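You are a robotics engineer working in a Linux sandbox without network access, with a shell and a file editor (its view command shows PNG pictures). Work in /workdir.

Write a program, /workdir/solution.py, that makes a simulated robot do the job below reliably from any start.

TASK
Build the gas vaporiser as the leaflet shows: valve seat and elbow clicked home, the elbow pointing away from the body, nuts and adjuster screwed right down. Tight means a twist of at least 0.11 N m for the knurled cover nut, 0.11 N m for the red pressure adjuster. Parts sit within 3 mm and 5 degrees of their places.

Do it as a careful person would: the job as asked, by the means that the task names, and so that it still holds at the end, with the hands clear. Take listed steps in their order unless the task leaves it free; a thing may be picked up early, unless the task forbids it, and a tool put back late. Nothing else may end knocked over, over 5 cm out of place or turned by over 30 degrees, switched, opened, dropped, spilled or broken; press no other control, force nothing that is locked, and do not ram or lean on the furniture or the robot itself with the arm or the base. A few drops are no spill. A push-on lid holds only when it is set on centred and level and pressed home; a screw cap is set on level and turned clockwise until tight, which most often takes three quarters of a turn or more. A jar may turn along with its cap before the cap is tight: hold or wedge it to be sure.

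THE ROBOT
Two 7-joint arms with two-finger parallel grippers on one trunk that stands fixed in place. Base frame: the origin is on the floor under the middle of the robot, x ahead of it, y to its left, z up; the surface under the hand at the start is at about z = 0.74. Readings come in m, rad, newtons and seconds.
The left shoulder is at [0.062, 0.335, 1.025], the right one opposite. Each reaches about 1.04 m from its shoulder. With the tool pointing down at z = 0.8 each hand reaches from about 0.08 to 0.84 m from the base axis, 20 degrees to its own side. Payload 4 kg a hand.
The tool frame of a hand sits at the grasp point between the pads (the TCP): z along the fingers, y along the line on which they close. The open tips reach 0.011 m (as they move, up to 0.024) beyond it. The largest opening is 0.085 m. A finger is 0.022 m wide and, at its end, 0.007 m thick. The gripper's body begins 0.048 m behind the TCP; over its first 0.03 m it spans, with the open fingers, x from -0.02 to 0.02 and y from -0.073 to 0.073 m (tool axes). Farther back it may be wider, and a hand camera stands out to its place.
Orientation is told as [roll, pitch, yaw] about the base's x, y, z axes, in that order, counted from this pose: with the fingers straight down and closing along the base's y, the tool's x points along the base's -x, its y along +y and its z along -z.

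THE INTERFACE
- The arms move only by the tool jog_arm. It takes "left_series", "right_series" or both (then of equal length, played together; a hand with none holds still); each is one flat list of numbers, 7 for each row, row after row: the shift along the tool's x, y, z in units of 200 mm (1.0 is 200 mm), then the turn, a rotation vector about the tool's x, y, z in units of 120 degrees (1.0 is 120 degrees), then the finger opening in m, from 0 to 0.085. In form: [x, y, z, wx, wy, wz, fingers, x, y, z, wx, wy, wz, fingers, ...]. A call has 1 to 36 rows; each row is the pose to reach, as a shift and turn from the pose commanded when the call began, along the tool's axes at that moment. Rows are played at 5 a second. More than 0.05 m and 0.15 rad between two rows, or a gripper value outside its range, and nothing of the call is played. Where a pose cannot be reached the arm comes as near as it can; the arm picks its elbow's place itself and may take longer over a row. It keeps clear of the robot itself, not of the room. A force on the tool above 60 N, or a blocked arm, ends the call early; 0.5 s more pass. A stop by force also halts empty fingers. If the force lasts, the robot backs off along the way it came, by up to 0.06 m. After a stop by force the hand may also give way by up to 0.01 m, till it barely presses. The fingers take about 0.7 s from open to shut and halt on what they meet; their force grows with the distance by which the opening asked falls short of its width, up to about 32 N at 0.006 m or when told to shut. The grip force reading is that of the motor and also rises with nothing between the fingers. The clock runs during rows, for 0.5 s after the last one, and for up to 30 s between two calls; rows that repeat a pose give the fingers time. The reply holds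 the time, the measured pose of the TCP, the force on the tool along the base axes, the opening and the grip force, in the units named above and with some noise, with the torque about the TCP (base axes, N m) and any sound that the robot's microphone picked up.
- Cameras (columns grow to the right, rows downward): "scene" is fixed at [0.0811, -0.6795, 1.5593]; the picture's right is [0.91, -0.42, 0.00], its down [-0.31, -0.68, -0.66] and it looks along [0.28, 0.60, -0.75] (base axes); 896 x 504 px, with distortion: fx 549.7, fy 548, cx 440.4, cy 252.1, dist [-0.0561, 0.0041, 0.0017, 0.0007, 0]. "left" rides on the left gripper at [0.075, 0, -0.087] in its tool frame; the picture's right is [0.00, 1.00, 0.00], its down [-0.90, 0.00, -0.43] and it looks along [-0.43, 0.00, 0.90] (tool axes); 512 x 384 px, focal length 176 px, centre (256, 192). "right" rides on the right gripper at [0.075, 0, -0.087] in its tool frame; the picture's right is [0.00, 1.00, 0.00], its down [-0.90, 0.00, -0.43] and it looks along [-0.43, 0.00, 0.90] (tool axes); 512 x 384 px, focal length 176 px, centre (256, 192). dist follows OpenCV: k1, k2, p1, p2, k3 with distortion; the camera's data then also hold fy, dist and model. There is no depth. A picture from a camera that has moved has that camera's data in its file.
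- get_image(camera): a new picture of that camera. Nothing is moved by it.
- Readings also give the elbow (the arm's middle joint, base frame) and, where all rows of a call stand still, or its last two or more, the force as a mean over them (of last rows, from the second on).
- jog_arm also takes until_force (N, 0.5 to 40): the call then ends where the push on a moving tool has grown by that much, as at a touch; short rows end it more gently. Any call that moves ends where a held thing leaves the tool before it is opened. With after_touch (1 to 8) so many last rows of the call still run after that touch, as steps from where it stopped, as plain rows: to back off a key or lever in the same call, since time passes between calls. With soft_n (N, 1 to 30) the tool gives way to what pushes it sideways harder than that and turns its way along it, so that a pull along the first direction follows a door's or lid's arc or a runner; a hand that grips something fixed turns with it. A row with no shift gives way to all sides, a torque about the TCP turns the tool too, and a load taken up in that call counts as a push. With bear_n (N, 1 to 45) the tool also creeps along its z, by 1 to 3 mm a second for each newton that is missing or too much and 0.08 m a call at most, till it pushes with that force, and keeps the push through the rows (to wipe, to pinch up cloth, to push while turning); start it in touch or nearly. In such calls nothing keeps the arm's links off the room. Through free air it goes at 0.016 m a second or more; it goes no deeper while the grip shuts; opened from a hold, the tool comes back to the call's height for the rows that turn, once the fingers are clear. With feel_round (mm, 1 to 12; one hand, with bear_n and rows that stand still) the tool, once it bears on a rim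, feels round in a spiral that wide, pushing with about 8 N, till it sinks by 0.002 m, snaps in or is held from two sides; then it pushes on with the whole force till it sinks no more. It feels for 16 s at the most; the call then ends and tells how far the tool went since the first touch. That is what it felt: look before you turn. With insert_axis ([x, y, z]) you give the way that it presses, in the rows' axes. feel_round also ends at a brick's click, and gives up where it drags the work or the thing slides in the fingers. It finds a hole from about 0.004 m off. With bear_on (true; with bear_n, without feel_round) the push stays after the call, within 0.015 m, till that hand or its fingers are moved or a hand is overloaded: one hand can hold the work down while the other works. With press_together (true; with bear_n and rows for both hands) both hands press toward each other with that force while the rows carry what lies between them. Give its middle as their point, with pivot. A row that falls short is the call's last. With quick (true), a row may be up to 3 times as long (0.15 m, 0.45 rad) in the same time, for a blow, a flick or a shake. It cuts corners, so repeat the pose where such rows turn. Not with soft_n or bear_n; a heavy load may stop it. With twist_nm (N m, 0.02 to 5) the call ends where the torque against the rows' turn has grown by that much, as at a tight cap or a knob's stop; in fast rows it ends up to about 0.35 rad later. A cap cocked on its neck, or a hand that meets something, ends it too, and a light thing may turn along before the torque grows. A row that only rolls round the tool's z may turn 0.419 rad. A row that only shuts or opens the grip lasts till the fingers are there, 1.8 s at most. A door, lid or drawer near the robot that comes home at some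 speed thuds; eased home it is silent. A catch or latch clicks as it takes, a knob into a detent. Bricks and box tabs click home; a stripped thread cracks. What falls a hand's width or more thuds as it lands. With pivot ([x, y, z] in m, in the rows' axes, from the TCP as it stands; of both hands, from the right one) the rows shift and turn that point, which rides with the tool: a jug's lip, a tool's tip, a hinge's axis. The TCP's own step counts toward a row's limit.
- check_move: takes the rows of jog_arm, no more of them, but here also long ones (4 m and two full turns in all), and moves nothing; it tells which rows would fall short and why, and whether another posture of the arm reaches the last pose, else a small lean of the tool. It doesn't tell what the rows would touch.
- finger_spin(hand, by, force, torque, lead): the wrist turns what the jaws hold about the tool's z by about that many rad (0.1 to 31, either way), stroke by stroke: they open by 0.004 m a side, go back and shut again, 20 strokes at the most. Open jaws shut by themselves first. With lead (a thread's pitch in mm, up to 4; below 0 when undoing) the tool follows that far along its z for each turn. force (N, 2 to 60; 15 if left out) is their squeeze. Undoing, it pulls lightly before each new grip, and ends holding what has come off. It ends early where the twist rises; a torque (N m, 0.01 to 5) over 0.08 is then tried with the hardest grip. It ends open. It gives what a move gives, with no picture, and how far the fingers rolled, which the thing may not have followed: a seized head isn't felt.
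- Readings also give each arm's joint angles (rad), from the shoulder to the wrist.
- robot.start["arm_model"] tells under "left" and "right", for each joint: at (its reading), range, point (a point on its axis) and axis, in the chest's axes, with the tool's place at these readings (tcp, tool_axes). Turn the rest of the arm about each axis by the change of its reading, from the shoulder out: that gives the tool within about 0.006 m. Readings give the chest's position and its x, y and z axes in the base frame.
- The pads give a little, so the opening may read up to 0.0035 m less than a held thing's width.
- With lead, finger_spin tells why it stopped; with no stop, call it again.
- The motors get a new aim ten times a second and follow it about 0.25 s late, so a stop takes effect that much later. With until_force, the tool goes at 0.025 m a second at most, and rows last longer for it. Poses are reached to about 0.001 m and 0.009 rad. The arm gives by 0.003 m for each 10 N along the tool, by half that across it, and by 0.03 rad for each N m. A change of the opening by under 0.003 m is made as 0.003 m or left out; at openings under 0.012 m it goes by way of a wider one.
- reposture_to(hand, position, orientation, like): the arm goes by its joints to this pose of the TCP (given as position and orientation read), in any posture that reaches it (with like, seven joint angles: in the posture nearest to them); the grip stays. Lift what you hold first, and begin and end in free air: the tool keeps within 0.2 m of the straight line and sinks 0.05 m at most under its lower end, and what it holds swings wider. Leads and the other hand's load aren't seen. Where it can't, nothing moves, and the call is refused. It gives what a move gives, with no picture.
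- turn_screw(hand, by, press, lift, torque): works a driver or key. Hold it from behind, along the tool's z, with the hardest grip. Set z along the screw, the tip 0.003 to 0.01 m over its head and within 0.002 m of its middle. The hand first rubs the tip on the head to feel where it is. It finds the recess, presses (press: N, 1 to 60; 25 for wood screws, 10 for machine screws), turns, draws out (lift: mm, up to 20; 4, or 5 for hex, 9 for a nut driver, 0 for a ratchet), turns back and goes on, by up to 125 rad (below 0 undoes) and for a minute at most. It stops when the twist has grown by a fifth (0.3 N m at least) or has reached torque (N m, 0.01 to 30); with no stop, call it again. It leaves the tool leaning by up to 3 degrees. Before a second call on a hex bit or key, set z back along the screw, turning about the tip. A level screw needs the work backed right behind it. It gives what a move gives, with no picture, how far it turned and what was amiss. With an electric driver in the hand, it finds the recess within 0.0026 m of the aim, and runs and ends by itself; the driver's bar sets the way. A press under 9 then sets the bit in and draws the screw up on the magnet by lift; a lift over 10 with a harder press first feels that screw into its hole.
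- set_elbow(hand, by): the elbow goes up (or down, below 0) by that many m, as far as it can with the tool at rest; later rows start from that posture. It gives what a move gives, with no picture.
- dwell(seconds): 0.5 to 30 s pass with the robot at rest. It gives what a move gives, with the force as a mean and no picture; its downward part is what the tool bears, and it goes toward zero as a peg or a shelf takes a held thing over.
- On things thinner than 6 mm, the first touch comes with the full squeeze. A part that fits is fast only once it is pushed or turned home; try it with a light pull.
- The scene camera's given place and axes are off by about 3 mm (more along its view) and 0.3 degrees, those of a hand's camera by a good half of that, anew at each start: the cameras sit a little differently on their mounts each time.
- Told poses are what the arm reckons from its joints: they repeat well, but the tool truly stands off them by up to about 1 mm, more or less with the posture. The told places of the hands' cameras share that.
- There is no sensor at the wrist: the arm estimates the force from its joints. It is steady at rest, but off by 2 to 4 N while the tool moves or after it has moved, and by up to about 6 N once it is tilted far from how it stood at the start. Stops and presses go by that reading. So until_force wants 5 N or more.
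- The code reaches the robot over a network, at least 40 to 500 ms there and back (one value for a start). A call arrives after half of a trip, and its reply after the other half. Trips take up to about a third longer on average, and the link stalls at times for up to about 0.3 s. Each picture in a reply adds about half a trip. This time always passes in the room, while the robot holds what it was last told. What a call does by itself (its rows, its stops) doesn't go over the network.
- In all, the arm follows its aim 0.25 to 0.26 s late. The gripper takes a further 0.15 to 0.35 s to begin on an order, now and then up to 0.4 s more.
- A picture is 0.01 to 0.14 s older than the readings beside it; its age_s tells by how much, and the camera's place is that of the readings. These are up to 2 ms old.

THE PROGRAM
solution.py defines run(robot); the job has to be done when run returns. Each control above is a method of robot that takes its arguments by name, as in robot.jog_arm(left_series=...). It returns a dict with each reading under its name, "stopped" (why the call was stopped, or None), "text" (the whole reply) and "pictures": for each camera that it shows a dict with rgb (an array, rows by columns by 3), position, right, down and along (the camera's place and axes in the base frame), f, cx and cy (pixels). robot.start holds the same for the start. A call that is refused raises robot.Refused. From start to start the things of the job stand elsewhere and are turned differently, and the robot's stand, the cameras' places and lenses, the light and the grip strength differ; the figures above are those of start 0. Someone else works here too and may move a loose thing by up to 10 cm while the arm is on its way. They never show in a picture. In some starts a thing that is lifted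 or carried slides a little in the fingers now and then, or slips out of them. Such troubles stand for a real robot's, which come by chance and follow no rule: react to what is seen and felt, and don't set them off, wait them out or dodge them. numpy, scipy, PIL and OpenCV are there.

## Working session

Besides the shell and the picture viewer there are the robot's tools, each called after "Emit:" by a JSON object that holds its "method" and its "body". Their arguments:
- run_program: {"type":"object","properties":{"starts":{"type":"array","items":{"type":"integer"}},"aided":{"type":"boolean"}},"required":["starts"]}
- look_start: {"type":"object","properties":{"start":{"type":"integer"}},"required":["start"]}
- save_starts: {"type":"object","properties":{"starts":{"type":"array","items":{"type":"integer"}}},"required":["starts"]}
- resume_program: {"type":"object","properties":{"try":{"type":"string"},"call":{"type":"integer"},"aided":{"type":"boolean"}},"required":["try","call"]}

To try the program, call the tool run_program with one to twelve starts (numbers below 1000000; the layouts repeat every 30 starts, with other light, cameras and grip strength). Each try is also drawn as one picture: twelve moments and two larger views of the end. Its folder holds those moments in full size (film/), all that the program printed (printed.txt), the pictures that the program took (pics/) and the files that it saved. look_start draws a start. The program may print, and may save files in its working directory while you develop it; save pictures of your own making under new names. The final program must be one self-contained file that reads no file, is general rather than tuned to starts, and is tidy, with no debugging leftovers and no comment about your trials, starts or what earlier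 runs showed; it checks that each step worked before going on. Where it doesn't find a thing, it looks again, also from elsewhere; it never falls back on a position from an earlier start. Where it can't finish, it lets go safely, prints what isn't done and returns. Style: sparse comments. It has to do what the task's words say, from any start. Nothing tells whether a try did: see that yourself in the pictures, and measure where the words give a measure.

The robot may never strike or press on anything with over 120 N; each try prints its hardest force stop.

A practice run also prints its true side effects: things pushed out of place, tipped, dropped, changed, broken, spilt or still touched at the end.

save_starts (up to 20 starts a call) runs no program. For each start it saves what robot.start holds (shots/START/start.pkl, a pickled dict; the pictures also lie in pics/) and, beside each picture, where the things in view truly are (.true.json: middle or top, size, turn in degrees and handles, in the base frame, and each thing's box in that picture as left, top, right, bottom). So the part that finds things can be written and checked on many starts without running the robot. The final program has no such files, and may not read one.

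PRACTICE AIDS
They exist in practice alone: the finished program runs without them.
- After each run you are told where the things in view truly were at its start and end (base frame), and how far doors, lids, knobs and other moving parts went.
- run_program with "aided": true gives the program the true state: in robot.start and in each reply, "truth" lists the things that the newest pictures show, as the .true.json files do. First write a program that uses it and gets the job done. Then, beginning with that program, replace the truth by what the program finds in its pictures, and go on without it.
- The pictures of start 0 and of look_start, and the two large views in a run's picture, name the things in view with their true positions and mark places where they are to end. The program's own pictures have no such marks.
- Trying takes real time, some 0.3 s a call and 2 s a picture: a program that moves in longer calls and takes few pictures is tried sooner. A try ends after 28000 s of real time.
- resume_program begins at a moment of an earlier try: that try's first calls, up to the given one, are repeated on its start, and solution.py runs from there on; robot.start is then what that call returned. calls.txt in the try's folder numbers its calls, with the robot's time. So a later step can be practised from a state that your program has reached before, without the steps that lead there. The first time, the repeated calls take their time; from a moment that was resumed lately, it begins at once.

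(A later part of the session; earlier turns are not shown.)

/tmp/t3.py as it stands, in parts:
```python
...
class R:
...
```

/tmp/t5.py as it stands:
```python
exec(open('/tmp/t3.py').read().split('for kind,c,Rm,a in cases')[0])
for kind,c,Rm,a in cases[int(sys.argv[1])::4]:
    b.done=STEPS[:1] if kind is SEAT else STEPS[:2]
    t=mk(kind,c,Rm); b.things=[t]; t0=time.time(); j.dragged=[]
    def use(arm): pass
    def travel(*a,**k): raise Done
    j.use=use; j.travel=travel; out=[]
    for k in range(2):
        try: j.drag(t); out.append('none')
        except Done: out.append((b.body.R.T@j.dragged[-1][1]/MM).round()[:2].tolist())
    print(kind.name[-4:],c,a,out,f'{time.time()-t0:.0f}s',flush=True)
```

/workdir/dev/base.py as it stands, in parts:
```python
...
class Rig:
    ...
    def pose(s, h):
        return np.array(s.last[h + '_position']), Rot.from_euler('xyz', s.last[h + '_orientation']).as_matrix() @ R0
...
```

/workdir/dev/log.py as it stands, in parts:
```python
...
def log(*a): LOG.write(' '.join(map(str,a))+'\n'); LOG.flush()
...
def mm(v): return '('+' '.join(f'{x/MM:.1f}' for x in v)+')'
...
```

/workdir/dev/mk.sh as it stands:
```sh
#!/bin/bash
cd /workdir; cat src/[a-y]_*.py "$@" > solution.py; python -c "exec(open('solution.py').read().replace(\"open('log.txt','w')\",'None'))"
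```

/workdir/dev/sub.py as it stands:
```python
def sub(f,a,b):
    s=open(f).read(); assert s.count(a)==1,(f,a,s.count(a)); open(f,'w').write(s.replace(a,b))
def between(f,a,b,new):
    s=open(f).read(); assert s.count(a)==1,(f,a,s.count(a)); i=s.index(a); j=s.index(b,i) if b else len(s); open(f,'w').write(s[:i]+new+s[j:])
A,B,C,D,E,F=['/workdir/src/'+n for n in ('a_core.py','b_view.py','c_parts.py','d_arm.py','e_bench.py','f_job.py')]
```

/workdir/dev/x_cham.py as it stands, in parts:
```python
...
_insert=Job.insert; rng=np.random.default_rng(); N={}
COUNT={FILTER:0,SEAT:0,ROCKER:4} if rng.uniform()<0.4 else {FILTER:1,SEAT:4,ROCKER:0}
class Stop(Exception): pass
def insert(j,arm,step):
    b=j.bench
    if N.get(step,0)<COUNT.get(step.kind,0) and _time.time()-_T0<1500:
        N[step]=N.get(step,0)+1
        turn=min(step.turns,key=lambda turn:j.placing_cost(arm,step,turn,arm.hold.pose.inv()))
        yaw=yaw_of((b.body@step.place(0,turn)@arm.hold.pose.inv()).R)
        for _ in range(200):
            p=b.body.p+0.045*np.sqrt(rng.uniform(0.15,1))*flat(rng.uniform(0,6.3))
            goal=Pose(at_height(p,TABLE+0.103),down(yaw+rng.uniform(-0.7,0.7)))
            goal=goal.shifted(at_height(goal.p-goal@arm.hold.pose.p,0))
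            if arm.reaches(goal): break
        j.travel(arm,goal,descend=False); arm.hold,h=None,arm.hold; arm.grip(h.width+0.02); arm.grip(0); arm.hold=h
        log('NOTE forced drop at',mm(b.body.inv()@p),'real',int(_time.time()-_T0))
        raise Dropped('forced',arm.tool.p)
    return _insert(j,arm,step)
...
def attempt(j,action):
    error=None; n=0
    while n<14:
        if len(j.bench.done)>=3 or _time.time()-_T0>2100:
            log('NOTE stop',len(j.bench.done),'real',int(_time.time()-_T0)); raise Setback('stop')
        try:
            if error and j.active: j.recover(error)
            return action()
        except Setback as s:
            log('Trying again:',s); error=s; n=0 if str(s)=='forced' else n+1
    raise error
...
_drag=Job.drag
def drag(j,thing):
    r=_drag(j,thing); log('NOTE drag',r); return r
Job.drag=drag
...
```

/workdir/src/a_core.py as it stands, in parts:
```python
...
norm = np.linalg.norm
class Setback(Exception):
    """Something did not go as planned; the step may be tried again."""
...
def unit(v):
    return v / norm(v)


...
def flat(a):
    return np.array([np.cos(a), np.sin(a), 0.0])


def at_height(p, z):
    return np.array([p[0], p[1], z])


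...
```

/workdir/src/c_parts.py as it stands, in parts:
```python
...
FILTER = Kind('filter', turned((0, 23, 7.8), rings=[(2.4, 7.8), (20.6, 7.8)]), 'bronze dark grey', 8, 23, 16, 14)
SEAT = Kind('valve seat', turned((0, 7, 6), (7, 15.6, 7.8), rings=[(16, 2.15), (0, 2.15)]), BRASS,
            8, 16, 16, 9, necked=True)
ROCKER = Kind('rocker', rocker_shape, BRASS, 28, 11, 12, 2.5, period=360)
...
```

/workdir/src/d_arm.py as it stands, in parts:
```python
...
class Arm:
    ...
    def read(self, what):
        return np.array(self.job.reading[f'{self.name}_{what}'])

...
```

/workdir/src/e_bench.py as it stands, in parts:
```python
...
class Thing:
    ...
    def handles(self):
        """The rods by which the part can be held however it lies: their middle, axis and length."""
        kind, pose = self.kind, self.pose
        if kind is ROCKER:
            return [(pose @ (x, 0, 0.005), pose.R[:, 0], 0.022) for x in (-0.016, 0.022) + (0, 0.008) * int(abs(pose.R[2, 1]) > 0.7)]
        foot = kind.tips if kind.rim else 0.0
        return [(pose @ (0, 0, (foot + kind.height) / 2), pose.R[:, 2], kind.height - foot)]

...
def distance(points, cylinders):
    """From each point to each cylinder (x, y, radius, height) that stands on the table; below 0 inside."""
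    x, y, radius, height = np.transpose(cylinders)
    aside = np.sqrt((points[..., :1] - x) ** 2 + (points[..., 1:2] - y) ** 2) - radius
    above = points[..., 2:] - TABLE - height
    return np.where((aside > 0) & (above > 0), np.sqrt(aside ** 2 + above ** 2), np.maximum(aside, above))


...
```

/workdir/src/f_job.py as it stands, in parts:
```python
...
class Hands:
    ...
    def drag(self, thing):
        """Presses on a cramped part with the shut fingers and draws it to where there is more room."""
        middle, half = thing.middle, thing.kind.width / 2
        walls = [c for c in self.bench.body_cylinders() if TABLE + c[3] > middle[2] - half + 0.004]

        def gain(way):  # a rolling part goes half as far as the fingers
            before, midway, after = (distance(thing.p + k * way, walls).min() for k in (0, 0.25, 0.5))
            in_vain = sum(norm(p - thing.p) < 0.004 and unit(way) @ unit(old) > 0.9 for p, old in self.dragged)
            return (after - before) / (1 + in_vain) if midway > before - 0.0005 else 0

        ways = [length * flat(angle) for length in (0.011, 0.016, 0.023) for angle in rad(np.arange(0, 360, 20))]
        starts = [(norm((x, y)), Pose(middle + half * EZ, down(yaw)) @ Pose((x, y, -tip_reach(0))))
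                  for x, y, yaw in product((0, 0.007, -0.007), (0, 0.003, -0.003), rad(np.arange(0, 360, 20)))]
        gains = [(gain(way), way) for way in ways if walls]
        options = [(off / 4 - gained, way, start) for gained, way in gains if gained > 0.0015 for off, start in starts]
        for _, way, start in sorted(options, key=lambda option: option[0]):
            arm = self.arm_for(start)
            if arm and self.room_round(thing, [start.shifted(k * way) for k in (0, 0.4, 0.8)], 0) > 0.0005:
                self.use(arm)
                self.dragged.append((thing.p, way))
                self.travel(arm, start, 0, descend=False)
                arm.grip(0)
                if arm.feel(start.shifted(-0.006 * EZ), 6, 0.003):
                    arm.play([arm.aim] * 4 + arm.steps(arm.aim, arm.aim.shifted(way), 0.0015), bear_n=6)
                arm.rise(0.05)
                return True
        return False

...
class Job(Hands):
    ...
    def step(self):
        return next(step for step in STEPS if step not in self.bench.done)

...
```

```bash
cd /workdir; python - <<'EOF'
exec(open('dev/sub.py').read())
between(F,"\n        def gain(way):","        ways = [length * flat",'''        points = thing.p + np.outer((-0.022, 0, 0.022), at_height(thing.pose.R[:, 0], 0) * (thing.kind is ROCKER))

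        def gain(way):  # a rolling part goes half as far as the fingers
            before, midway, after = (distance(points + k * way, walls).min(1) for k in (0, 0.25, 0.5))
            in_vain = sum(norm(p - thing.p) < 0.004 and unit(way) @ unit(old) > 0.9 for p, old in self.dragged)
            free = (np.minimum(midway, after) > np.minimum(before - 0.0005, half)).all()
            return free * (after.max() - before.max()) / (1 + in_vain)

''')
sub(E,"""            return [(pose @ (x, 0, 0.005), pose.R[:, 0], 0.022) for x in (-0.016, 0.022) + (0, 0.008) * int(abs(pose.R[2, 1]) > 0.7)]
""","""            by_pin = [0, 0.008] if abs(pose.R[2, 1]) > 0.7 else []
            return [(pose @ (x, 0, 0.005), pose.R[:, 0], 0.022) for x in [-0.016, 0.022] + by_pin]
""")
EOF
awk 'length>125 {print FILENAME": "FNR": "length}' src/*.py; bash dev/mk.sh; (python /tmp/t5.py 0 > /tmp/o0 & python /tmp/t5.py 2 > /tmp/o1; wait); sort /tmp/o0 /tmp/o1; sed -n '/def retrieve/,/def relocate/p' src/f_job.py
```

```text
cker (-12.5, 14.5, 21) 95 ['none', 'none'] 2s
cker (-13.5, -11.2, 22) 90 [[0.0, 11.0], [0.0, 11.0]] 1s
cker (-18, 25.1, 21) 33 ['none', 'none'] 0s
cker (16, 0, 15) 90 [[11.0, 2.0], [-4.0, -10.0]] 6s
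seat (-11.8, 29.8, 17) 0 [[-7.0, -8.0], 'none'] 0s
seat (-11.8, 29.8, 17) 90 [[-7.0, -8.0], 'none'] 0s
seat (-15, -33, 17) 0 [[-5.0, 15.0], [23.0, 4.0]] 6s
seat (-15, -33, 17) 90 [[-5.0, 15.0], [23.0, 4.0]] 4s
seat (29.6, 7.3, 17) 0 [[-5.0, -15.0], [-5.0, -15.0]] 0s
seat (29.6, 7.3, 17) 90 [[-5.0, -15.0], [-5.0, -15.0]] 0s
    def retrieve(self, thing):
        """Gets hold of a part in an awkward place, after making room if need be, and puts it aside."""
        bench, kind = self.bench, thing.kind
        _, gap, arm, grasp, opening = self.best_grip(thing)
        near = distance(thing.middle, bench.body_cylinders()).min()
        beside = near < 0.035 and thing.middle[2] < TABLE + 0.03 and norm(thing.p - bench.body.p) > 0.058
        on_body = near < 0.02 and not kind.rim
        hopeless = gap < -0.0005
        cramped = gap < 0.0003 or any(norm(old.p - grasp.p) < 0.015 for old in self.tried)
        if cramped and self.made_room < (3 if hopeless else 1) and (beside or on_body):
            moves = [self.drag, self.lift_filter] if hopeless else [self.drag]
            if self.made_room:
                moves.reverse()
            if self.pull_body(thing.p) if beside else any(move(thing) for move in moves):
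                self.made_room += 1
                raise Setback(f'there was no room round the {kind.name}')
        self.made_room = 0
        self.tried.append(grasp)
        self.use(arm)
        inside = bench.stage == 'empty' and norm(thing.p - bench.body.p) < 0.046
        if self.close_on(arm, grasp, opening, 0.004 if inside else 0.007, inside) < 0.008:
            bench.missed.append(thing.middle)
            raise Setback(f'the fingers missed the {kind.name}')
        start = arm.aim
        caught = arm.feel(start.shifted(0.012 * EZ), 14, 0.003)
        if caught or (on_body and (arm.read('contact_force')[2] < -7 or not self.fit_body(arm.look(), 0.35))):
            arm.feel(start, 6, 0.003)
            raise Setback(f'the {kind.name} is caught')
        bench.forget(thing)
        arm.hold, self.tried = Hold(thing, start, arm.width), []
        self.put_aside(arm)

    def relocate(self, arm, thing, suits):
```

```bash
cd /workdir; python - <<'EOF'
exec(open('dev/sub.py').read())
sub(F,"""            bench.missed.append(thing.middle)
            raise Setback(f'the fingers missed the {kind.name}')
        start""","""            if thing.score < 0.72 or len(self.tried) > 2:
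                bench.missed.append(thing.middle)
            raise Setback(f'the fingers missed the {kind.name}')
        start""")
EOF
python - <<'EOF'
s=open('/workdir/dev/x_cham.py').read()
s=s.replace('_T0<1500','_T0<1200').replace('_T0>2100','_T0>2500').replace('n<14','n<22')
s=s.replace("r=_drag(j,thing); log('NOTE drag',r); return r","r=_drag(j,thing); log('NOTE drag',r,r and mm(j.bench.body.R.T@j.dragged[-1][1])); return r")
s=s.replace("{FILTER:0,SEAT:0,ROCKER:4} if rng.uniform()<0.4 else {FILTER:1,SEAT:4,ROCKER:0}","{ROCKER:4} if rng.uniform()<0.45 else {FILTER:int(rng.uniform()<0.3),SEAT:4}")
s=s.replace("for _ in range(200):\n            p=b.body.p+0.045*np.sqrt(rng.uniform(0.15,1))*flat(rng.uniform(0,6.3))","for _ in range(200):\n            p=b.body.p+0.045*np.sqrt(rng.uniform(0.15,1))*flat(b.body.yaw+(rng.uniform(0,6.3) if step.kind is not SEAT else rng.uniform(-0.3,2.5)))")
s+='''_lf=Job.lift_filter
def lf(j,thing):
    r=_lf(j,thing); log('NOTE lift_filter',r); return r
Job.lift_filter=lf
'''
open('/workdir/dev/x_cham.py','w').write(s)
EOF
grep -n "uniform" dev/x_cham.py | cut -c1-160; bash dev/mk.sh dev/log.py dev/x_cham.py
```

```text
5:COUNT={ROCKER:4} if rng.uniform()<0.45 else {FILTER:int(rng.uniform()<0.3),SEAT:4}
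14:            p=b.body.p+0.045*np.sqrt(rng.uniform(0.15,1))*flat(b.body.yaw+(rng.uniform(0,6.3) if step.kind is not SEAT else rng.uniform(-0.3,2.5)))
15:            goal=Pose(at_height(p,TABLE+0.103),down(yaw+rng.uniform(-0.7,0.7)))
```

Emit:
{"method": "run_program", "body": {"starts": [165,166,167,168,169,170,171,172,173,174,175,176], "aided": true}}

```text
start 165: the program ran to its end; ended at 591 s after 241 calls; force stops 0; side effects: none; picture: runs/038_start165/film.png
truly, at the start (base frame, m): vaporiser body middle [0.516, -0.119, 0.768], turned -86.0 degrees; bronze filter thimble middle [0.649, 0.283, 0.751], turned -119.0 degrees; valve rocker middle [0.658, 0.116, 0.745], turned -154.0 degrees; orange bossed diaphragm middle [0.517, 0.272, 0.749], turned 49.0 degrees; blue main spring middle [0.522, 0.021, 0.755], turned 150.0 degrees; nylon spring seat middle [0.426, 0.017, 0.747], turned 92.0 degrees; black tower cover middle [0.631, -0.316, 0.764], turned -73.0 degrees; brass valve seat middle [0.664, -0.031, 0.748], turned 29.0 degrees; knurled cover nut middle [0.526, -0.28, 0.746], turned 113.0 degrees; knurled cover nut middle [0.398, -0.237, 0.746], turned -169.0 degrees; knurled cover nut middle [0.544, -0.417, 0.746], turned -155.0 degrees; knurled cover nut middle [0.428, -0.375, 0.746], turned 64.0 degrees; red pressure adjuster middle [0.679, -0.147, 0.751], turned -67.0 degrees; green outlet elbow middle [0.672, -0.499, 0.751], turned 168.0 degrees
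truly, at the end (base frame, m): vaporiser body middle [0.516, -0.123, 0.768], turned -89.0 degrees; bronze filter thimble middle [0.533, -0.133, 0.761], turned 147.0 degrees; valve rocker middle [0.504, -0.114, 0.773], turned -89.0 degrees; blue main spring middle [0.522, 0.021, 0.755], turned 150.0 degrees; nylon spring seat middle [0.426, 0.017, 0.747], turned 92.0 degrees; black tower cover middle [0.631, -0.316, 0.764], turned -73.0 degrees; brass valve seat middle [0.504, -0.094, 0.759], turned 46.0 degrees; knurled cover nut middle [0.526, -0.28, 0.746], turned 113.0 degrees; knurled cover nut middle [0.398, -0.237, 0.746], turned -169.0 degrees; knurled cover nut middle [0.544, -0.417, 0.746], turned -155.0 degrees; knurled cover nut middle [0.428, -0.375, 0.746], turned 64.0 degrees; red pressure adjuster middle [0.679, -0.147, 0.751], turned -67.0 degrees; green outlet elbow middle [0.672, -0.499, 0.751], turned 168.0 degrees

start 166: the program ran to its end; ended at 2392 s after 1147 calls; force stops 0; side effects: none; picture: runs/038_start166/film.png
truly, at the start (base frame, m): vaporiser body middle [0.457, 0.062, 0.768], turned -94.0 degrees; bronze filter thimble middle [0.397, 0.216, 0.751], turned -160.0 degrees; valve rocker middle [0.46, 0.356, 0.745], turned 177.0 degrees; orange bossed diaphragm middle [0.562, 0.344, 0.749], turned 94.0 degrees; blue main spring middle [0.356, 0.365, 0.755], turned 18.0 degrees; nylon spring seat middle [0.262, 0.218, 0.747], turned 54.0 degrees; black tower cover middle [0.49, -0.203, 0.764], turned 76.0 degrees; brass valve seat middle [0.57, 0.159, 0.748], turned 120.0 degrees; knurled cover nut middle [0.34, 0.005, 0.746], turned 118.0 degrees; knurled cover nut middle [0.428, -0.068, 0.746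], turned 120.0 degrees; knurled cover nut middle [0.289, -0.122, 0.746], turned -117.0 degrees; knurled cover nut middle [0.34, -0.222, 0.746], turned 127.0 degrees; red pressure adjuster middle [0.529, -0.057, 0.751], turned 73.0 degrees; green outlet elbow middle [0.454, -0.378, 0.751], turned -127.0 degrees; vaporiser leaflet middle [0.721, 0.047, 0.873], turned -93.0 degrees
truly, at the end (base frame, m): vaporiser body middle [0.456, 0.062, 0.768], turned -94.0 degrees; bronze filter thimble middle [0.472, 0.051, 0.761], turned 139.0 degrees; valve rocker middle [0.551, 0.191, 0.745], turned 90.0 degrees; orange bossed diaphragm middle [0.562, 0.344, 0.749], turned 94.0 degrees; blue main spring middle [0.356, 0.365, 0.755], turned 18.0 degrees; nylon spring seat middle [0.262, 0.218, 0.747], turned 54.0 degrees; black tower cover middle [0.49, -0.203, 0.764], turned 76.0 degrees; brass valve seat middle [0.447, 0.093, 0.759], turned 40.0 degrees; knurled cover nut middle [0.34, 0.005, 0.746], turned 118.0 degrees; knurled cover nut middle [0.428, -0.068, 0.746], turned 120.0 degrees; knurled cover nut middle [0.289, -0.122, 0.746], turned -117.0 degrees; knurled cover nut middle [0.34, -0.222, 0.746], turned 127.0 degrees; red pressure adjuster middle [0.529, -0.057, 0.751], turned 73.0 degrees; green outlet elbow middle [0.454, -0.378, 0.751], turned -127.0 degrees; length of timber middle [0.79, 0.52, 0.759], turned -86.0 degrees

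start 167: the program ran to its end; ended at 1028 s after 264 calls; force stops 0; side effects: none; picture: runs/038_start167/film.png
truly, at the start (base frame, m): vaporiser body middle [0.486, 0.024, 0.768], turned 7.0 degrees; bronze filter thimble middle [0.481, -0.115, 0.751], turned -85.0 degrees; valve rocker middle [0.293, 0.069, 0.745], turned 51.0 degrees; orange bossed diaphragm middle [0.588, 0.332, 0.749], turned -76.0 degrees; blue main spring middle [0.67, 0.239, 0.755], turned 176.0 degrees; nylon spring seat middle [0.365, 0.331, 0.747], turned 72.0 degrees; black tower cover middle [0.571, -0.287, 0.764], turned 97.0 degrees; brass valve seat middle [0.44, 0.185, 0.748], turned -178.0 degrees; knurled cover nut middle [0.356, -0.026, 0.746], turned -14.0 degrees; knurled cover nut middle [0.468, -0.216, 0.746], turned -179.0 degrees; knurled cover nut middle [0.404, -0.258, 0.746], turned 119.0 degrees; knurled cover nut middle [0.374, -0.183, 0.746], turned 21.0 degrees; red pressure adjuster middle [0.537, -0.129, 0.751], turned 95.0 degrees; green outlet elbow middle [0.469, -0.398, 0.751], turned -81.0 degrees; vaporiser leaflet middle [0.782, -0.019, 0.873], turned -89.0 degrees
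truly, at the end (base frame, m): vaporiser body middle [0.509, 0.02, 0.768], turned 13.0 degrees; bronze filter thimble middle [0.515, 0.038, 0.761], turned -173.0 degrees; valve rocker middle [0.507, -0.02, 0.755], turned -8.0 degrees; orange bossed diaphragm middle [0.588, 0.332, 0.749], turned -76.0 degrees; blue main spring middle [0.67, 0.239, 0.755], turned 176.0 degrees; nylon spring seat middle [0.365, 0.331, 0.747], turned 72.0 degrees; black tower cover middle [0.571, -0.287, 0.764], turned 97.0 degrees; brass valve seat middle [0.483, 0.002, 0.759], turned -90.0 degrees; knurled cover nut middle [0.356, -0.026, 0.746], turned -14.0 degrees; knurled cover nut middle [0.468, -0.216, 0.746], turned -179.0 degrees; knurled cover nut middle [0.404, -0.258, 0.746], turned 119.0 degrees; knurled cover nut middle [0.374, -0.183, 0.746], turned 21.0 degrees; red pressure adjuster middle [0.537, -0.129, 0.751], turned 95.0 degrees; green outlet elbow middle [0.469, -0.398, 0.751], turned -81.0 degrees; length of timber middle [0.84, 0.47, 0.759], turned -86.0 degrees

start 168: the program ran to its end; ended at 757 s after 327 calls; force stops 0; side effects: none; picture: runs/038_start168/film.png
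truly, at the start (base frame, m): vaporiser body middle [0.517, 0.096, 0.768], turned -90.0 degrees; bronze filter thimble middle [0.332, 0.175, 0.751], turned -16.0 degrees; valve rocker middle [0.39, 0.214, 0.745], turned -153.0 degrees; orange bossed diaphragm middle [0.516, 0.309, 0.749], turned 61.0 degrees; blue main spring middle [0.382, 0.115, 0.755], turned -2.0 degrees; nylon spring seat middle [0.455, 0.44, 0.747], turned -142.0 degrees; black tower cover middle [0.61, -0.149, 0.764], turned 94.0 degrees; brass valve seat middle [0.62, 0.245, 0.748], turned -113.0 degrees; knurled cover nut middle [0.385, 0.044, 0.746], turned 170.0 degrees; knurled cover nut middle [0.312, -0.079, 0.746], turned 98.0 degrees; knurled cover nut middle [0.436, -0.137, 0.746], turned 84.0 degrees; knurled cover nut middle [0.371, -0.26, 0.746], turned -39.0 degrees; red pressure adjuster middle [0.632, 0.147, 0.751], turned 86.0 degrees; green outlet elbow middle [0.604, -0.324, 0.751], turned -2.0 degrees
truly, at the end (base frame, m): vaporiser body middle [0.517, 0.096, 0.768], turned -90.0 degrees; bronze filter thimble middle [0.533, 0.086, 0.761], turned -97.0 degrees; valve rocker middle [0.505, 0.106, 0.773], turned -90.0 degrees; orange bossed diaphragm middle [0.516, 0.309, 0.749], turned 61.0 degrees; blue main spring middle [0.382, 0.115, 0.755], turned -2.0 degrees; nylon spring seat middle [0.455, 0.44, 0.747], turned -142.0 degrees; black tower cover middle [0.61, -0.149, 0.764], turned 94.0 degrees; brass valve seat middle [0.505, 0.126, 0.759], turned -158.0 degrees; knurled cover nut middle [0.385, 0.044, 0.746], turned 170.0 degrees; knurled cover nut middle [0.312, -0.079, 0.746], turned 98.0 degrees; knurled cover nut middle [0.436, -0.137, 0.746], turned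 84.0 degrees; knurled cover nut middle [0.371, -0.26, 0.746], turned -39.0 degrees; red pressure adjuster middle [0.632, 0.147, 0.751], turned 86.0 degrees; green outlet elbow middle [0.604, -0.324, 0.751], turned -2.0 degrees; length of timber middle [0.84, 0.57, 0.759], turned -86.0 degrees

start 169: the program ran to its end; ended at 1096 s after 357 calls; force stops 0; side effects: none; picture: runs/038_start169/film.png
truly, at the start (base frame, m): vaporiser body middle [0.529, 0.054, 0.768], turned 86.0 degrees; bronze filter thimble middle [0.614, 0.25, 0.751], turned -108.0 degrees; valve rocker middle [0.757, 0.383, 0.745], turned -154.0 degrees; orange bossed diaphragm middle [0.48, 0.243, 0.749], turned -166.0 degrees; blue main spring middle [0.572, 0.424, 0.755], turned -141.0 degrees; nylon spring seat middle [0.522, 0.353, 0.747], turned 37.0 degrees; black tower cover middle [0.616, -0.169, 0.764], turned -177.0 degrees; brass valve seat middle [0.596, 0.323, 0.748], turned -147.0 degrees; knurled cover nut middle [0.395, -0.077, 0.746], turned 156.0 degrees; knurled cover nut middle [0.474, -0.124, 0.746], turned 35.0 degrees; knurled cover nut middle [0.445, -0.229, 0.746], turned 155.0 degrees; knurled cover nut middle [0.334, -0.207, 0.746], turned 137.0 degrees; red pressure adjuster middle [0.658, -0.048, 0.751], turned -103.0 degrees; green outlet elbow middle [0.621, -0.34, 0.751], turned -36.0 degrees
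truly, at the end (base frame, m): vaporiser body middle [0.523, 0.095, 0.768], turned 88.0 degrees; bronze filter thimble middle [0.507, 0.105, 0.761], turned 177.0 degrees; valve rocker middle [0.563, 0.09, 0.755], turned 83.0 degrees; orange bossed diaphragm middle [0.48, 0.243, 0.749], turned -166.0 degrees; nylon spring seat middle [0.522, 0.353, 0.747], turned 37.0 degrees; black tower cover middle [0.616, -0.169, 0.764], turned -177.0 degrees; brass valve seat middle [0.534, 0.064, 0.759], turned 72.0 degrees; knurled cover nut middle [0.395, -0.077, 0.746], turned 156.0 degrees; red pressure adjuster middle [0.658, -0.048, 0.751], turned -103.0 degrees; green outlet elbow middle [0.621, -0.34, 0.751], turned -36.0 degrees

start 170: the program ran to its end; ended at 1247 s after 431 calls; force stops 0; side effects: none; picture: runs/038_start170/film.png
truly, at the start (base frame, m): vaporiser body middle [0.496, -0.061, 0.768], turned -95.0 degrees; bronze filter thimble middle [0.376, 0.095, 0.751], turned -90.0 degrees; valve rocker middle [0.392, 0.182, 0.745], turned 157.0 degrees; orange bossed diaphragm middle [0.558, 0.155, 0.749], turned 103.0 degrees; blue main spring middle [0.433, 0.089, 0.755], turned -100.0 degrees; nylon spring seat middle [0.425, 0.358, 0.747], turned -163.0 degrees; black tower cover middle [0.57, -0.262, 0.764], turned -178.0 degrees; brass valve seat middle [0.683, 0.151, 0.748], turned -56.0 degrees; knurled cover nut middle [0.424, -0.205, 0.746], turned 47.0 degrees; knurled cover nut middle [0.379, -0.268, 0.746], turned 104.0 degrees; knurled cover nut middle [0.317, -0.211, 0.746], turned 113.0 degrees; knurled cover nut middle [0.444, -0.272, 0.746], turned 77.0 degrees; red pressure adjuster middle [0.626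, -0.081, 0.751], turned 147.0 degrees; green outlet elbow middle [0.441, -0.397, 0.751], turned -30.0 degrees; vaporiser leaflet middle [0.779, -0.105, 0.873], turned -92.0 degrees
truly, at the end (base frame, m): vaporiser body middle [0.496, -0.06, 0.768], turned -95.0 degrees; bronze filter thimble middle [0.511, -0.072, 0.761], turned -153.0 degrees; valve rocker middle [0.392, 0.182, 0.745], turned 157.0 degrees; orange bossed diaphragm middle [0.558, 0.155, 0.749], turned 103.0 degrees; blue main spring middle [0.433, 0.089, 0.755], turned -100.0 degrees; nylon spring seat middle [0.425, 0.358, 0.747], turned -163.0 degrees; black tower cover middle [0.57, -0.262, 0.764], turned -178.0 degrees; brass valve seat middle [0.511, -0.04, 0.757], turned -68.0 degrees; knurled cover nut middle [0.49, -0.265, 0.746], turned 45.0 degrees; knurled cover nut middle [0.379, -0.268, 0.746], turned 104.0 degrees; knurled cover nut middle [0.317, -0.211, 0.746], turned 113.0 degrees; knurled cover nut middle [0.444, -0.272, 0.746], turned 77.0 degrees; red pressure adjuster middle [0.626, -0.081, 0.751], turned 147.0 degrees; green outlet elbow middle [0.441, -0.397, 0.751], turned -30.0 degrees; length of timber middle [0.84, 0.42, 0.759], turned -86.0 degrees

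start 171: the program ran to its end; ended at 820 s after 406 calls; force stops 0; side effects: none; picture: runs/038_start171/film.png
truly, at the start (base frame, m): vaporiser body middle [0.457, 0.156, 0.768], turned -84.0 degrees; bronze filter thimble middle [0.584, 0.114, 0.751], turned 71.0 degrees; valve rocker middle [0.354, 0.352, 0.745], turned -33.0 degrees; orange bossed diaphragm middle [0.289, 0.131, 0.749], turned 16.0 degrees; blue main spring middle [0.631, 0.395, 0.755], turned 174.0 degrees; nylon spring seat middle [0.431, 0.354, 0.747], turned -106.0 degrees; black tower cover middle [0.524, -0.124, 0.764], turned 167.0 degrees; brass valve seat middle [0.593, 0.262, 0.748], turned 134.0 degrees; knurled cover nut middle [0.384, -0.005, 0.746], turned 35.0 degrees; knurled cover nut middle [0.428, -0.01, 0.746], turned 67.0 degrees; knurled cover nut middle [0.245, -0.081, 0.746], turned 113.0 degrees; knurled cover nut middle [0.295, -0.18, 0.746], turned 161.0 degrees; red pressure adjuster middle [0.575, 0.036, 0.751], turned -39.0 degrees; green outlet elbow middle [0.427, -0.321, 0.751], turned 21.0 degrees; vaporiser leaflet middle [0.741, 0.077, 0.873], turned -96.0 degrees
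truly, at the end (base frame, m): vaporiser body middle [0.454, 0.156, 0.768], turned -84.0 degrees; bronze filter thimble middle [0.472, 0.148, 0.761], turned 150.0 degrees; valve rocker middle [0.442, 0.165, 0.773], turned -84.0 degrees; orange bossed diaphragm middle [0.289, 0.131, 0.749], turned 16.0 degrees; blue main spring middle [0.631, 0.395, 0.755], turned 174.0 degrees; nylon spring seat middle [0.431, 0.354, 0.747], turned -106.0 degrees; black tower cover middle [0.524, -0.124, 0.764], turned 167.0 degrees; knurled cover nut middle [0.384, -0.005, 0.746], turned 35.0 degrees; knurled cover nut middle [0.428, -0.01, 0.746], turned 67.0 degrees; knurled cover nut middle [0.245, -0.081, 0.746], turned 113.0 degrees; knurled cover nut middle [0.295, -0.18, 0.746], turned 161.0 degrees; red pressure adjuster middle [0.55, 0.125, 0.751], turned -35.0 degrees; green outlet elbow middle [0.427, -0.321, 0.751], turned 21.0 degrees; length of timber middle [0.79, 0.57, 0.759], turned -86.0 degrees

start 172: the program ran to its end; ended at 1438 s after 526 calls; force stops 0; side effects: none; picture: runs/038_start172/film.png
truly, at the start (base frame, m): vaporiser body middle [0.46, 0.105, 0.768], turned -85.0 degrees; bronze filter thimble middle [0.571, 0.343, 0.751], turned -5.0 degrees; valve rocker middle [0.482, 0.361, 0.745], turned 63.0 degrees; orange bossed diaphragm middle [0.286, 0.111, 0.749], turned 27.0 degrees; blue main spring middle [0.28, 0.378, 0.755], turned 47.0 degrees; nylon spring seat middle [0.418, 0.373, 0.747], turned 163.0 degrees; black tower cover middle [0.5, -0.11, 0.764], turned 95.0 degrees; brass valve seat middle [0.587, 0.18, 0.748], turned -109.0 degrees; knurled cover nut middle [0.394, -0.057, 0.746], turned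 -93.0 degrees; knurled cover nut middle [0.342, -0.042, 0.746], turned 116.0 degrees; knurled cover nut middle [0.335, -0.163, 0.746], turned 94.0 degrees; knurled cover nut middle [0.285, -0.311, 0.746], turned -6.0 degrees; red pressure adjuster middle [0.617, 0.022, 0.751], turned -124.0 degrees; green outlet elbow middle [0.633, -0.201, 0.751], turned -180.0 degrees; vaporiser leaflet middle [0.76, 0.132, 0.873], turned -92.0 degrees
truly, at the end (base frame, m): vaporiser body middle [0.464, 0.103, 0.768], turned -86.0 degrees; bronze filter thimble middle [0.481, 0.095, 0.761], turned -151.0 degrees; valve rocker middle [0.482, 0.361, 0.745], turned 63.0 degrees; orange bossed diaphragm middle [0.286, 0.111, 0.749], turned 27.0 degrees; blue main spring middle [0.28, 0.378, 0.755], turned 47.0 degrees; nylon spring seat middle [0.418, 0.373, 0.747], turned 163.0 degrees; black tower cover middle [0.5, -0.11, 0.764], turned 95.0 degrees; brass valve seat middle [0.48, 0.125, 0.757], turned -59.0 degrees; knurled cover nut middle [0.394, -0.057, 0.746], turned -93.0 degrees; knurled cover nut middle [0.342, -0.042, 0.746], turned 116.0 degrees; knurled cover nut middle [0.335, -0.163, 0.746], turned 94.0 degrees; knurled cover nut middle [0.285, -0.311, 0.746], turned -6.0 degrees; red pressure adjuster middle [0.617, 0.022, 0.751], turned -124.0 degrees; green outlet elbow middle [0.633, -0.201, 0.751], turned -180.0 degrees; length of timber middle [0.79, 0.57, 0.759], turned -86.0 degrees

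start 173: the program ran to its end; ended at 506 s after 241 calls; force stops 0; side effects: none; picture: runs/038_start173/film.png
truly, at the start (base frame, m): vaporiser body middle [0.51, 0.042, 0.768], turned -89.0 degrees; bronze filter thimble middle [0.374, 0.141, 0.751], turned -116.0 degrees; valve rocker middle [0.494, 0.224, 0.745], turned -45.0 degrees; orange bossed diaphragm middle [0.591, 0.489, 0.749], turned 19.0 degrees; blue main spring middle [0.472, 0.291, 0.755], turned 59.0 degrees; nylon spring seat middle [0.373, 0.366, 0.747], turned -173.0 degrees; black tower cover middle [0.583, -0.146, 0.764], turned 5.0 degrees; brass valve seat middle [0.601, 0.209, 0.748], turned -63.0 degrees; knurled cover nut middle [0.479, -0.122, 0.746], turned 151.0 degrees; knurled cover nut middle [0.405, -0.064, 0.746], turned 122.0 degrees; knurled cover nut middle [0.441, -0.201, 0.746], turned 108.0 degrees; knurled cover nut middle [0.405, -0.309, 0.746], turned 101.0 degrees; red pressure adjuster middle [0.645, 0.012, 0.751], turned 9.0 degrees; green outlet elbow middle [0.485, -0.273, 0.751], turned -5.0 degrees
truly, at the end (base frame, m): vaporiser body middle [0.511, 0.042, 0.768], turned -90.0 degrees; bronze filter thimble middle [0.528, 0.032, 0.761], turned -157.0 degrees; valve rocker middle [0.499, 0.051, 0.773], turned -90.0 degrees; orange bossed diaphragm middle [0.591, 0.489, 0.749], turned 19.0 degrees; blue main spring middle [0.472, 0.291, 0.755], turned 59.0 degrees; nylon spring seat middle [0.373, 0.366, 0.747], turned -173.0 degrees; black tower cover middle [0.583, -0.146, 0.764], turned 5.0 degrees; brass valve seat middle [0.5, 0.072, 0.759], turned -156.0 degrees; knurled cover nut middle [0.479, -0.122, 0.746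], turned 151.0 degrees; knurled cover nut middle [0.405, -0.064, 0.746], turned 122.0 degrees; knurled cover nut middle [0.441, -0.201, 0.746], turned 108.0 degrees; knurled cover nut middle [0.405, -0.309, 0.746], turned 101.0 degrees; red pressure adjuster middle [0.645, 0.012, 0.751], turned 9.0 degrees; green outlet elbow middle [0.485, -0.273, 0.751], turned -5.0 degrees; length of timber middle [0.84, 0.52, 0.759], turned -86.0 degrees

start 174: the program ran to its end; ended at 808 s after 354 calls; force stops 0; side effects: none; picture: runs/038_start174/film.png
truly, at the start (base frame, m): vaporiser body middle [0.563, -0.113, 0.768], turned -89.0 degrees; bronze filter thimble middle [0.737, 0.15, 0.751], turned 56.0 degrees; valve rocker middle [0.703, 0.247, 0.745], turned 176.0 degrees; orange bossed diaphragm middle [0.418, -0.053, 0.749], turned -90.0 degrees; blue main spring middle [0.471, 0.121, 0.755], turned 102.0 degrees; nylon spring seat middle [0.388, 0.183, 0.747], turned 21.0 degrees; black tower cover middle [0.619, -0.321, 0.764], turned -94.0 degrees; brass valve seat middle [0.662, 0.02, 0.748], turned 18.0 degrees; knurled cover nut middle [0.382, -0.18, 0.746], turned 79.0 degrees; knurled cover nut middle [0.35, -0.246, 0.746], turned -20.0 degrees; knurled cover nut middle [0.354, -0.337, 0.746], turned 5.0 degrees; knurled cover nut middle [0.496, -0.444, 0.746], turned 88.0 degrees; red pressure adjuster middle [0.655, -0.17, 0.751], turned 64.0 degrees; green outlet elbow middle [0.501, -0.356, 0.756], turned -93.0 degrees
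truly, at the end (base frame, m): vaporiser body middle [0.563, -0.104, 0.768], turned -89.0 degrees; bronze filter thimble middle [0.579, -0.114, 0.761], turned 44.0 degrees; valve rocker middle [0.551, -0.095, 0.773], turned -89.0 degrees; orange bossed diaphragm middle [0.418, -0.053, 0.749], turned -90.0 degrees; blue main spring middle [0.471, 0.121, 0.755], turned 102.0 degrees; nylon spring seat middle [0.388, 0.183, 0.747], turned 21.0 degrees; black tower cover middle [0.619, -0.321, 0.764], turned -94.0 degrees; brass valve seat middle [0.551, -0.074, 0.759], turned -20.0 degrees; knurled cover nut middle [0.382, -0.18, 0.746], turned 79.0 degrees; knurled cover nut middle [0.35, -0.246, 0.746], turned -20.0 degrees; knurled cover nut middle [0.354, -0.337, 0.746], turned 5.0 degrees; knurled cover nut middle [0.496, -0.444, 0.746], turned 88.0 degrees; red pressure adjuster middle [0.655, -0.17, 0.751], turned 64.0 degrees; green outlet elbow middle [0.501, -0.356, 0.756], turned -93.0 degrees

start 175: the program ran to its end; ended at 957 s after 482 calls; force stops 0; side effects: none; picture: runs/038_start175/film.png
truly, at the start (base frame, m): vaporiser body middle [0.542, 0.052, 0.768], turned -92.0 degrees; bronze filter thimble middle [0.659, 0.247, 0.751], turned 52.0 degrees; valve rocker middle [0.347, 0.376, 0.745], turned -157.0 degrees; orange bossed diaphragm middle [0.361, 0.212, 0.749], turned -42.0 degrees; blue main spring middle [0.606, 0.285, 0.755], turned -47.0 degrees; nylon spring seat middle [0.425, 0.436, 0.747], turned 26.0 degrees; black tower cover middle [0.538, -0.204, 0.764], turned 93.0 degrees; brass valve seat middle [0.549, 0.181, 0.748], turned 110.0 degrees; knurled cover nut middle [0.341, -0.011,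 0.746], turned 122.0 degrees; knurled cover nut middle [0.327, -0.097, 0.746], turned -175.0 degrees; knurled cover nut middle [0.499, -0.109, 0.746], turned -165.0 degrees; knurled cover nut middle [0.42, -0.273, 0.746], turned 58.0 degrees; red pressure adjuster middle [0.635, 0.021, 0.751], turned 62.0 degrees; green outlet elbow middle [0.617, -0.305, 0.751], turned 174.0 degrees; vaporiser leaflet middle [0.801, 0.058, 0.873], turned -89.0 degrees
truly, at the end (base frame, m): vaporiser body middle [0.543, 0.051, 0.768], turned -93.0 degrees; bronze filter thimble middle [0.559, 0.039, 0.761], turned 47.0 degrees; valve rocker middle [0.532, 0.061, 0.773], turned -93.0 degrees; orange bossed diaphragm middle [0.375, 0.288, 0.749], turned -41.0 degrees; blue main spring middle [0.606, 0.285, 0.755], turned -47.0 degrees; nylon spring seat middle [0.425, 0.436, 0.747], turned 26.0 degrees; black tower cover middle [0.538, -0.204, 0.764], turned 93.0 degrees; brass valve seat middle [0.534, 0.081, 0.759], turned -71.0 degrees; knurled cover nut middle [0.341, -0.011, 0.746], turned 122.0 degrees; knurled cover nut middle [0.327, -0.097, 0.746], turned -175.0 degrees; knurled cover nut middle [0.499, -0.109, 0.746], turned -165.0 degrees; knurled cover nut middle [0.42, -0.273, 0.746], turned 58.0 degrees; red pressure adjuster middle [0.635, 0.021, 0.751], turned 62.0 degrees; green outlet elbow middle [0.617, -0.305, 0.751], turned 174.0 degrees; length of timber middle [0.84, 0.52, 0.759], turned -86.0 degrees

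start 176: the program ran to its end; ended at 952 s after 256 calls; force stops 0; side effects: none; picture: runs/038_start176/film.png
truly, at the start (base frame, m): vaporiser body middle [0.471, 0.03, 0.768], turned -81.0 degrees; bronze filter thimble middle [0.588, 0.479, 0.751], turned -38.0 degrees; valve rocker middle [0.366, 0.417, 0.745], turned 112.0 degrees; orange bossed diaphragm middle [0.465, 0.235, 0.749], turned -92.0 degrees; blue main spring middle [0.329, 0.216, 0.755], turned -109.0 degrees; nylon spring seat middle [0.373, 0.33, 0.747], turned -161.0 degrees; black tower cover middle [0.544, -0.249, 0.764], turned -6.0 degrees; brass valve seat middle [0.561, 0.288, 0.748], turned 178.0 degrees; knurled cover nut middle [0.341, -0.017, 0.746], turned -81.0 degrees; knurled cover nut middle [0.422, -0.148, 0.746], turned 56.0 degrees; knurled cover nut middle [0.342, -0.182, 0.746], turned -33.0 degrees; knurled cover nut middle [0.287, -0.165, 0.746], turned 141.0 degrees; red pressure adjuster middle [0.608, -0.002, 0.751], turned 60.0 degrees; green outlet elbow middle [0.431, -0.319, 0.751], turned -150.0 degrees; vaporiser leaflet middle [0.812, 0.074, 0.873], turned -91.0 degrees
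truly, at the end (base frame, m): vaporiser body middle [0.504, 0.014, 0.768], turned -93.0 degrees; bronze filter thimble middle [0.518, 0.002, 0.763], turned -126.0 degrees; valve rocker middle [0.518, 0.032, 0.76], turned 117.0 degrees; orange bossed diaphragm middle [0.465, 0.235, 0.749], turned -92.0 degrees; blue main spring middle [0.329, 0.216, 0.755], turned -109.0 degrees; nylon spring seat middle [0.373, 0.33, 0.747], turned -161.0 degrees; black tower cover middle [0.544, -0.249, 0.764], turned -6.0 degrees; brass valve seat middle [0.493, 0.045, 0.759], turned 64.0 degrees; knurled cover nut middle [0.341, -0.017, 0.746], turned -81.0 degrees; knurled cover nut middle [0.422, -0.148, 0.746], turned 56.0 degrees; knurled cover nut middle [0.342, -0.182, 0.746], turned -33.0 degrees; knurled cover nut middle [0.287, -0.165, 0.746], turned 141.0 degrees; red pressure adjuster middle [0.608, -0.002, 0.751], turned 60.0 degrees; green outlet elbow middle [0.431, -0.319, 0.751], turned -150.0 degrees; length of timber middle [0.84, 0.52, 0.759], turned -86.0 degrees
```

```bash
cd /workdir; sed -i 's/037\*/038*/' /tmp/ev.py; python /tmp/ev.py | sed 's/Trying again: there was no roo/room/g'; for r in runs/038*; do echo ${r: -3} $(grep -E 'NOTE drag|lift_f' $r/log.txt | awk '{print substr($2,1,1) substr($3,1,1)}' | tr '\n' ' ') $(grep -E 'END|Error' $r/log.txt | tail -2 | tr '\n' ' '); done
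```

```text
165 
   DROP [cker [-18,-9,31] r20 t52 v28] OK 
   DROP [cker [-12,-9,21] r15 t90 v36] x OK
166 
   DROP [cker [-14,-6,32] r15 t48 v28] OK 
   DROP [cker [10,0,23] r10 t91 v39] OK 
   DROP [cker [-18,8,30] r20 t124 v50] OK
167 
   DROP [cker [-5,-26,15] r27 t178 v28] room [cker [-9,-28,15] r29 t178 v32] blk blk blk blk blk miss [cker [-14,-24,15] r28 t178 v56] x x x room [cker [-7,-28,15] r29 t178 v72] blk
168 
   DROP [lter [22,27,29] r35 t0 v18] none OK 
   DROP [seat [-14,24,18] r28 t180 v40] OK
169 
   DROP [cker [-11,17,29] r20 t93 v38] x 
   DROP [cker [-4,-28,15] r28 t0 v50] blk blk blk blk [cker [1,-28,15] r28 t0 v66] blk blk blk blk blk [cker [15,-29,15] r33 t0 v86] [cker [0,-28,15] r28 t0 v89] blk
170 
   DROP [seat [-9,24,17] r26 t90 v23] room [seat [-16,26,17] r30 t90 v27] x [seat [-20,24,17] r31 t90 v31] room [seat [-14,26,17] r30 t90 v35] OK x [seat [-18,24,17] r30 t90 v44] x none none none [seat [-16,20,17] r26 t90 v72] none [seat [-18,24,17] r30 t90 v80] none none x x none none
171 
   DROP [lter [28,8,18] r30 t90 v18] OK 
   DROP [seat [-14,26,18] r29 t0 v35] OK 
   DROP [seat [27,-5,18] r28 t0 v44] OK 
   DROP [seat [34,17,18] r37 t0 v53] room [seat [27,0,17] r27 t90 v57] OK
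172 
   DROP [lter [23,4,18] r23 t90 v18] OK 
   DROP [seat [-8,29,17] r30 t90 v35] x OK room [seat [-15,31,17] r34 t90 v48] miss [seat [-18,30,17] r35 t90 v52] x x room [seat [-12,30,17] r32 t90 v63] miss x [seat [-23,24,17] r33 t90 v71] room [seat [-16,28,17] r33 t90 v75] x x x none x none x x x x none
173 
   DROP [cker [-20,-16,28] r25 t90 v28] room [cker [-13,-12,26] r17 t133 v32] OK 
   DROP [cker [17,-15,43] r22 t3 v44] OK
174 
   DROP [seat [37,1,18] r37 t0 v23] room OK 
   DROP [seat [34,20,17] r39 t90 v36] x [seat [38,6,18] r39 t180 v40] OK x room OK
175 
   DROP [lter [-22,19,18] r29 t90 v18] room [lter [-17,18,18] r25 t90 v22] room [lter [-14,25,18] r29 t90 v26] caught [lter [-22,23,18] r32 t90 v30] room [lter [-15,26,18] r30 t90 v34] OK
176 
   DROP [cker [-11,30,26] r32 t145 v28] blk [cker [-16,26,23] r30 t117 v32] blk x blk blk blk room [cker [-14,26,20] r30 t135 v61] blk blk blk
165 dF lT END 591.3 done 3 real 1582
166 END 2391.9 done 2 real 2680
167 dT lF dF dF lF dF lF dF lF dF lF dF dF lF dF lF dF lF dT lF dF END 1028.1 done 2 real 2524
168 dF END 756.6 done 3 real 1480
169 dF lF dF lF dF lF dF dF lF dF lF dF lF dF lF dF lF dF lF END 1095.5 done 2 real 2686
170 dT dT lT END 1247.0 done 1 real 2819
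171 dF dT END 819.9 done 3 real 1562
172 dT lT lF dT dT dT lF dT dF lF END 1438.2 done 1 real 2751
173 dT END 505.5 done 3 real 1251
174 dT dT lT lF dF dT END 807.9 done 3 real 1780
175 dT lF dT dT END 957.0 done 3 real 1749
176 dF dF lF dF lF dF lF dF lF dT lF dF dF lF dF lF END 952.3 done 1 real 2673
```

```bash
cd /workdir; show(){ echo "#### $1"; tac runs/038_start$1/log.txt | sed '/forced drop/q' | tac | grep -v '^    ' | grep -vE 'NOTE retrieve|^==' | sed 's/NOTE //; s/Trying again: //' | cut -c1-${3:-120} | head -$2; }; show 166 45; show 169 14
```

```text
#### 166
forced drop at (-33.9 28.6 0.0) real 1181
  fell_in False
forced
  stray rocker v50 s0.76 at(-18.2 8.5 28.6) tilt54 truth(-18.2 7.5 30.0) tilt124
grip cost 4.0 gap 1.2 open 21.1 at (-16.4 1.8 59.7) z [ 0.09  0.11 -0.99] y [0.65 0.75 0.14]
  set_down
  inspect left rocker upright [0.557 0.179] s0.47 v55 err(0.0 -0.6) tilt178
  turn_up
  relocate
grip cost 0.3 gap 39.7 open 20.3 at (-104.7 105.4 26.1) z [ 0.  0. -1.] y [-0.07  1.    0.  ]
  set_down
  inspect left rocker upright [0.55  0.191] s0.48 v57 err(-0.0 -0.6) tilt178
  turn_up
  relocate
grip cost 0.1 gap 44.1 open 20.0 at (-116.2 97.7 26.1) z [ 0.  0. -1.] y [ 0.07 -1.    0.  ]
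  set_down
  inspect left rocker upright [0.55 0.19] s0.50 v59 err(-0.0 -0.6) tilt178
  turn_up
  relocate
grip cost 0.1 gap 43.7 open 20.1 at (-115.3 97.8 26.1) z [ 0.  0. -1.] y [ 0.07 -1.    0.  ]
  set_down
  inspect left rocker upright [0.55 0.19] s0.46 v61 err(0.1 -0.8) tilt178
  turn_up
  relocate
grip cost 0.2 gap 43.7 open 20.2 at (-115.0 98.0 26.1) z [ 0.  0. -1.] y [ 0.07 -1.    0.  ]
  set_down
  inspect left rocker upright [0.551 0.191] s0.48 v63 err(-0.2 -0.2) tilt178
  turn_up
  relocate
grip cost 0.2 gap 44.3 open 20.1 at (-115.7 98.4 26.1) z [ 0.  0. -1.] y [ 0.07 -1.    0.  ]
  set_down
  inspect left rocker upright [0.551 0.191] s0.47 v65 err(-0.4 -0.2) tilt178
  turn_up
  relocate
grip cost 0.1 gap 44.3 open 20.1 at (-115.7 98.3 26.1) z [ 0.  0. -1.] y [ 0.07 -1.    0.  ]
  set_down
  inspect left rocker upright [0.55  0.191] s0.46 v67 err(-0.6 -0.2) tilt178
  turn_up
  relocate
grip cost 0.1 gap 44.1 open 20.0 at (-115.7 98.1 26.1) z [ 0.  0. -1.] y [ 0.07 -1.    0.  ]
  set_down
  inspect left rocker upright [0.551 0.191] s0.45 v69 err(-0.1 -0.5) tilt178
  turn_up
  relocate
grip cost 0.1 gap 44.3 open 20.1 at (-115.4 98.6 26.1) z [ 0.  0. -1.] y [ 0.07 -1.    0.  ]
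#### 169
forced drop at (0.1 -17.8 0.0) real 1083
  fell_in False
forced
  stray rocker v50 s0.92 at(-2.9 -28.4 13.9) tilt1 truth(-3.5 -28.0 15.0) tilt0
grip cost 19.8 gap -3.2 open 18.3 at (-11.3 -20.5 35.4) z [ 0.02 -0.28 -0.96] y [ 0.06 -0.96  0.28]
drag False False
lift_filter False
a finger came down on something
  stray rocker v54 s0.89 at(-3.4 -28.5 14.0) tilt3 truth(-2.1 -27.9 15.0) tilt0
grip cost 20.7 gap -5.1 open 22.2 at (-23.3 -26.8 33.4) z [ 0.  0. -1.] y [-0.17 -0.99  0.  ]
drag False False
lift_filter False
a finger came down on something
  stray rocker v58 s0.89 at(-3.5 -28.6 13.8) tilt7 truth(-2.9 -27.8 15.0) tilt0
```

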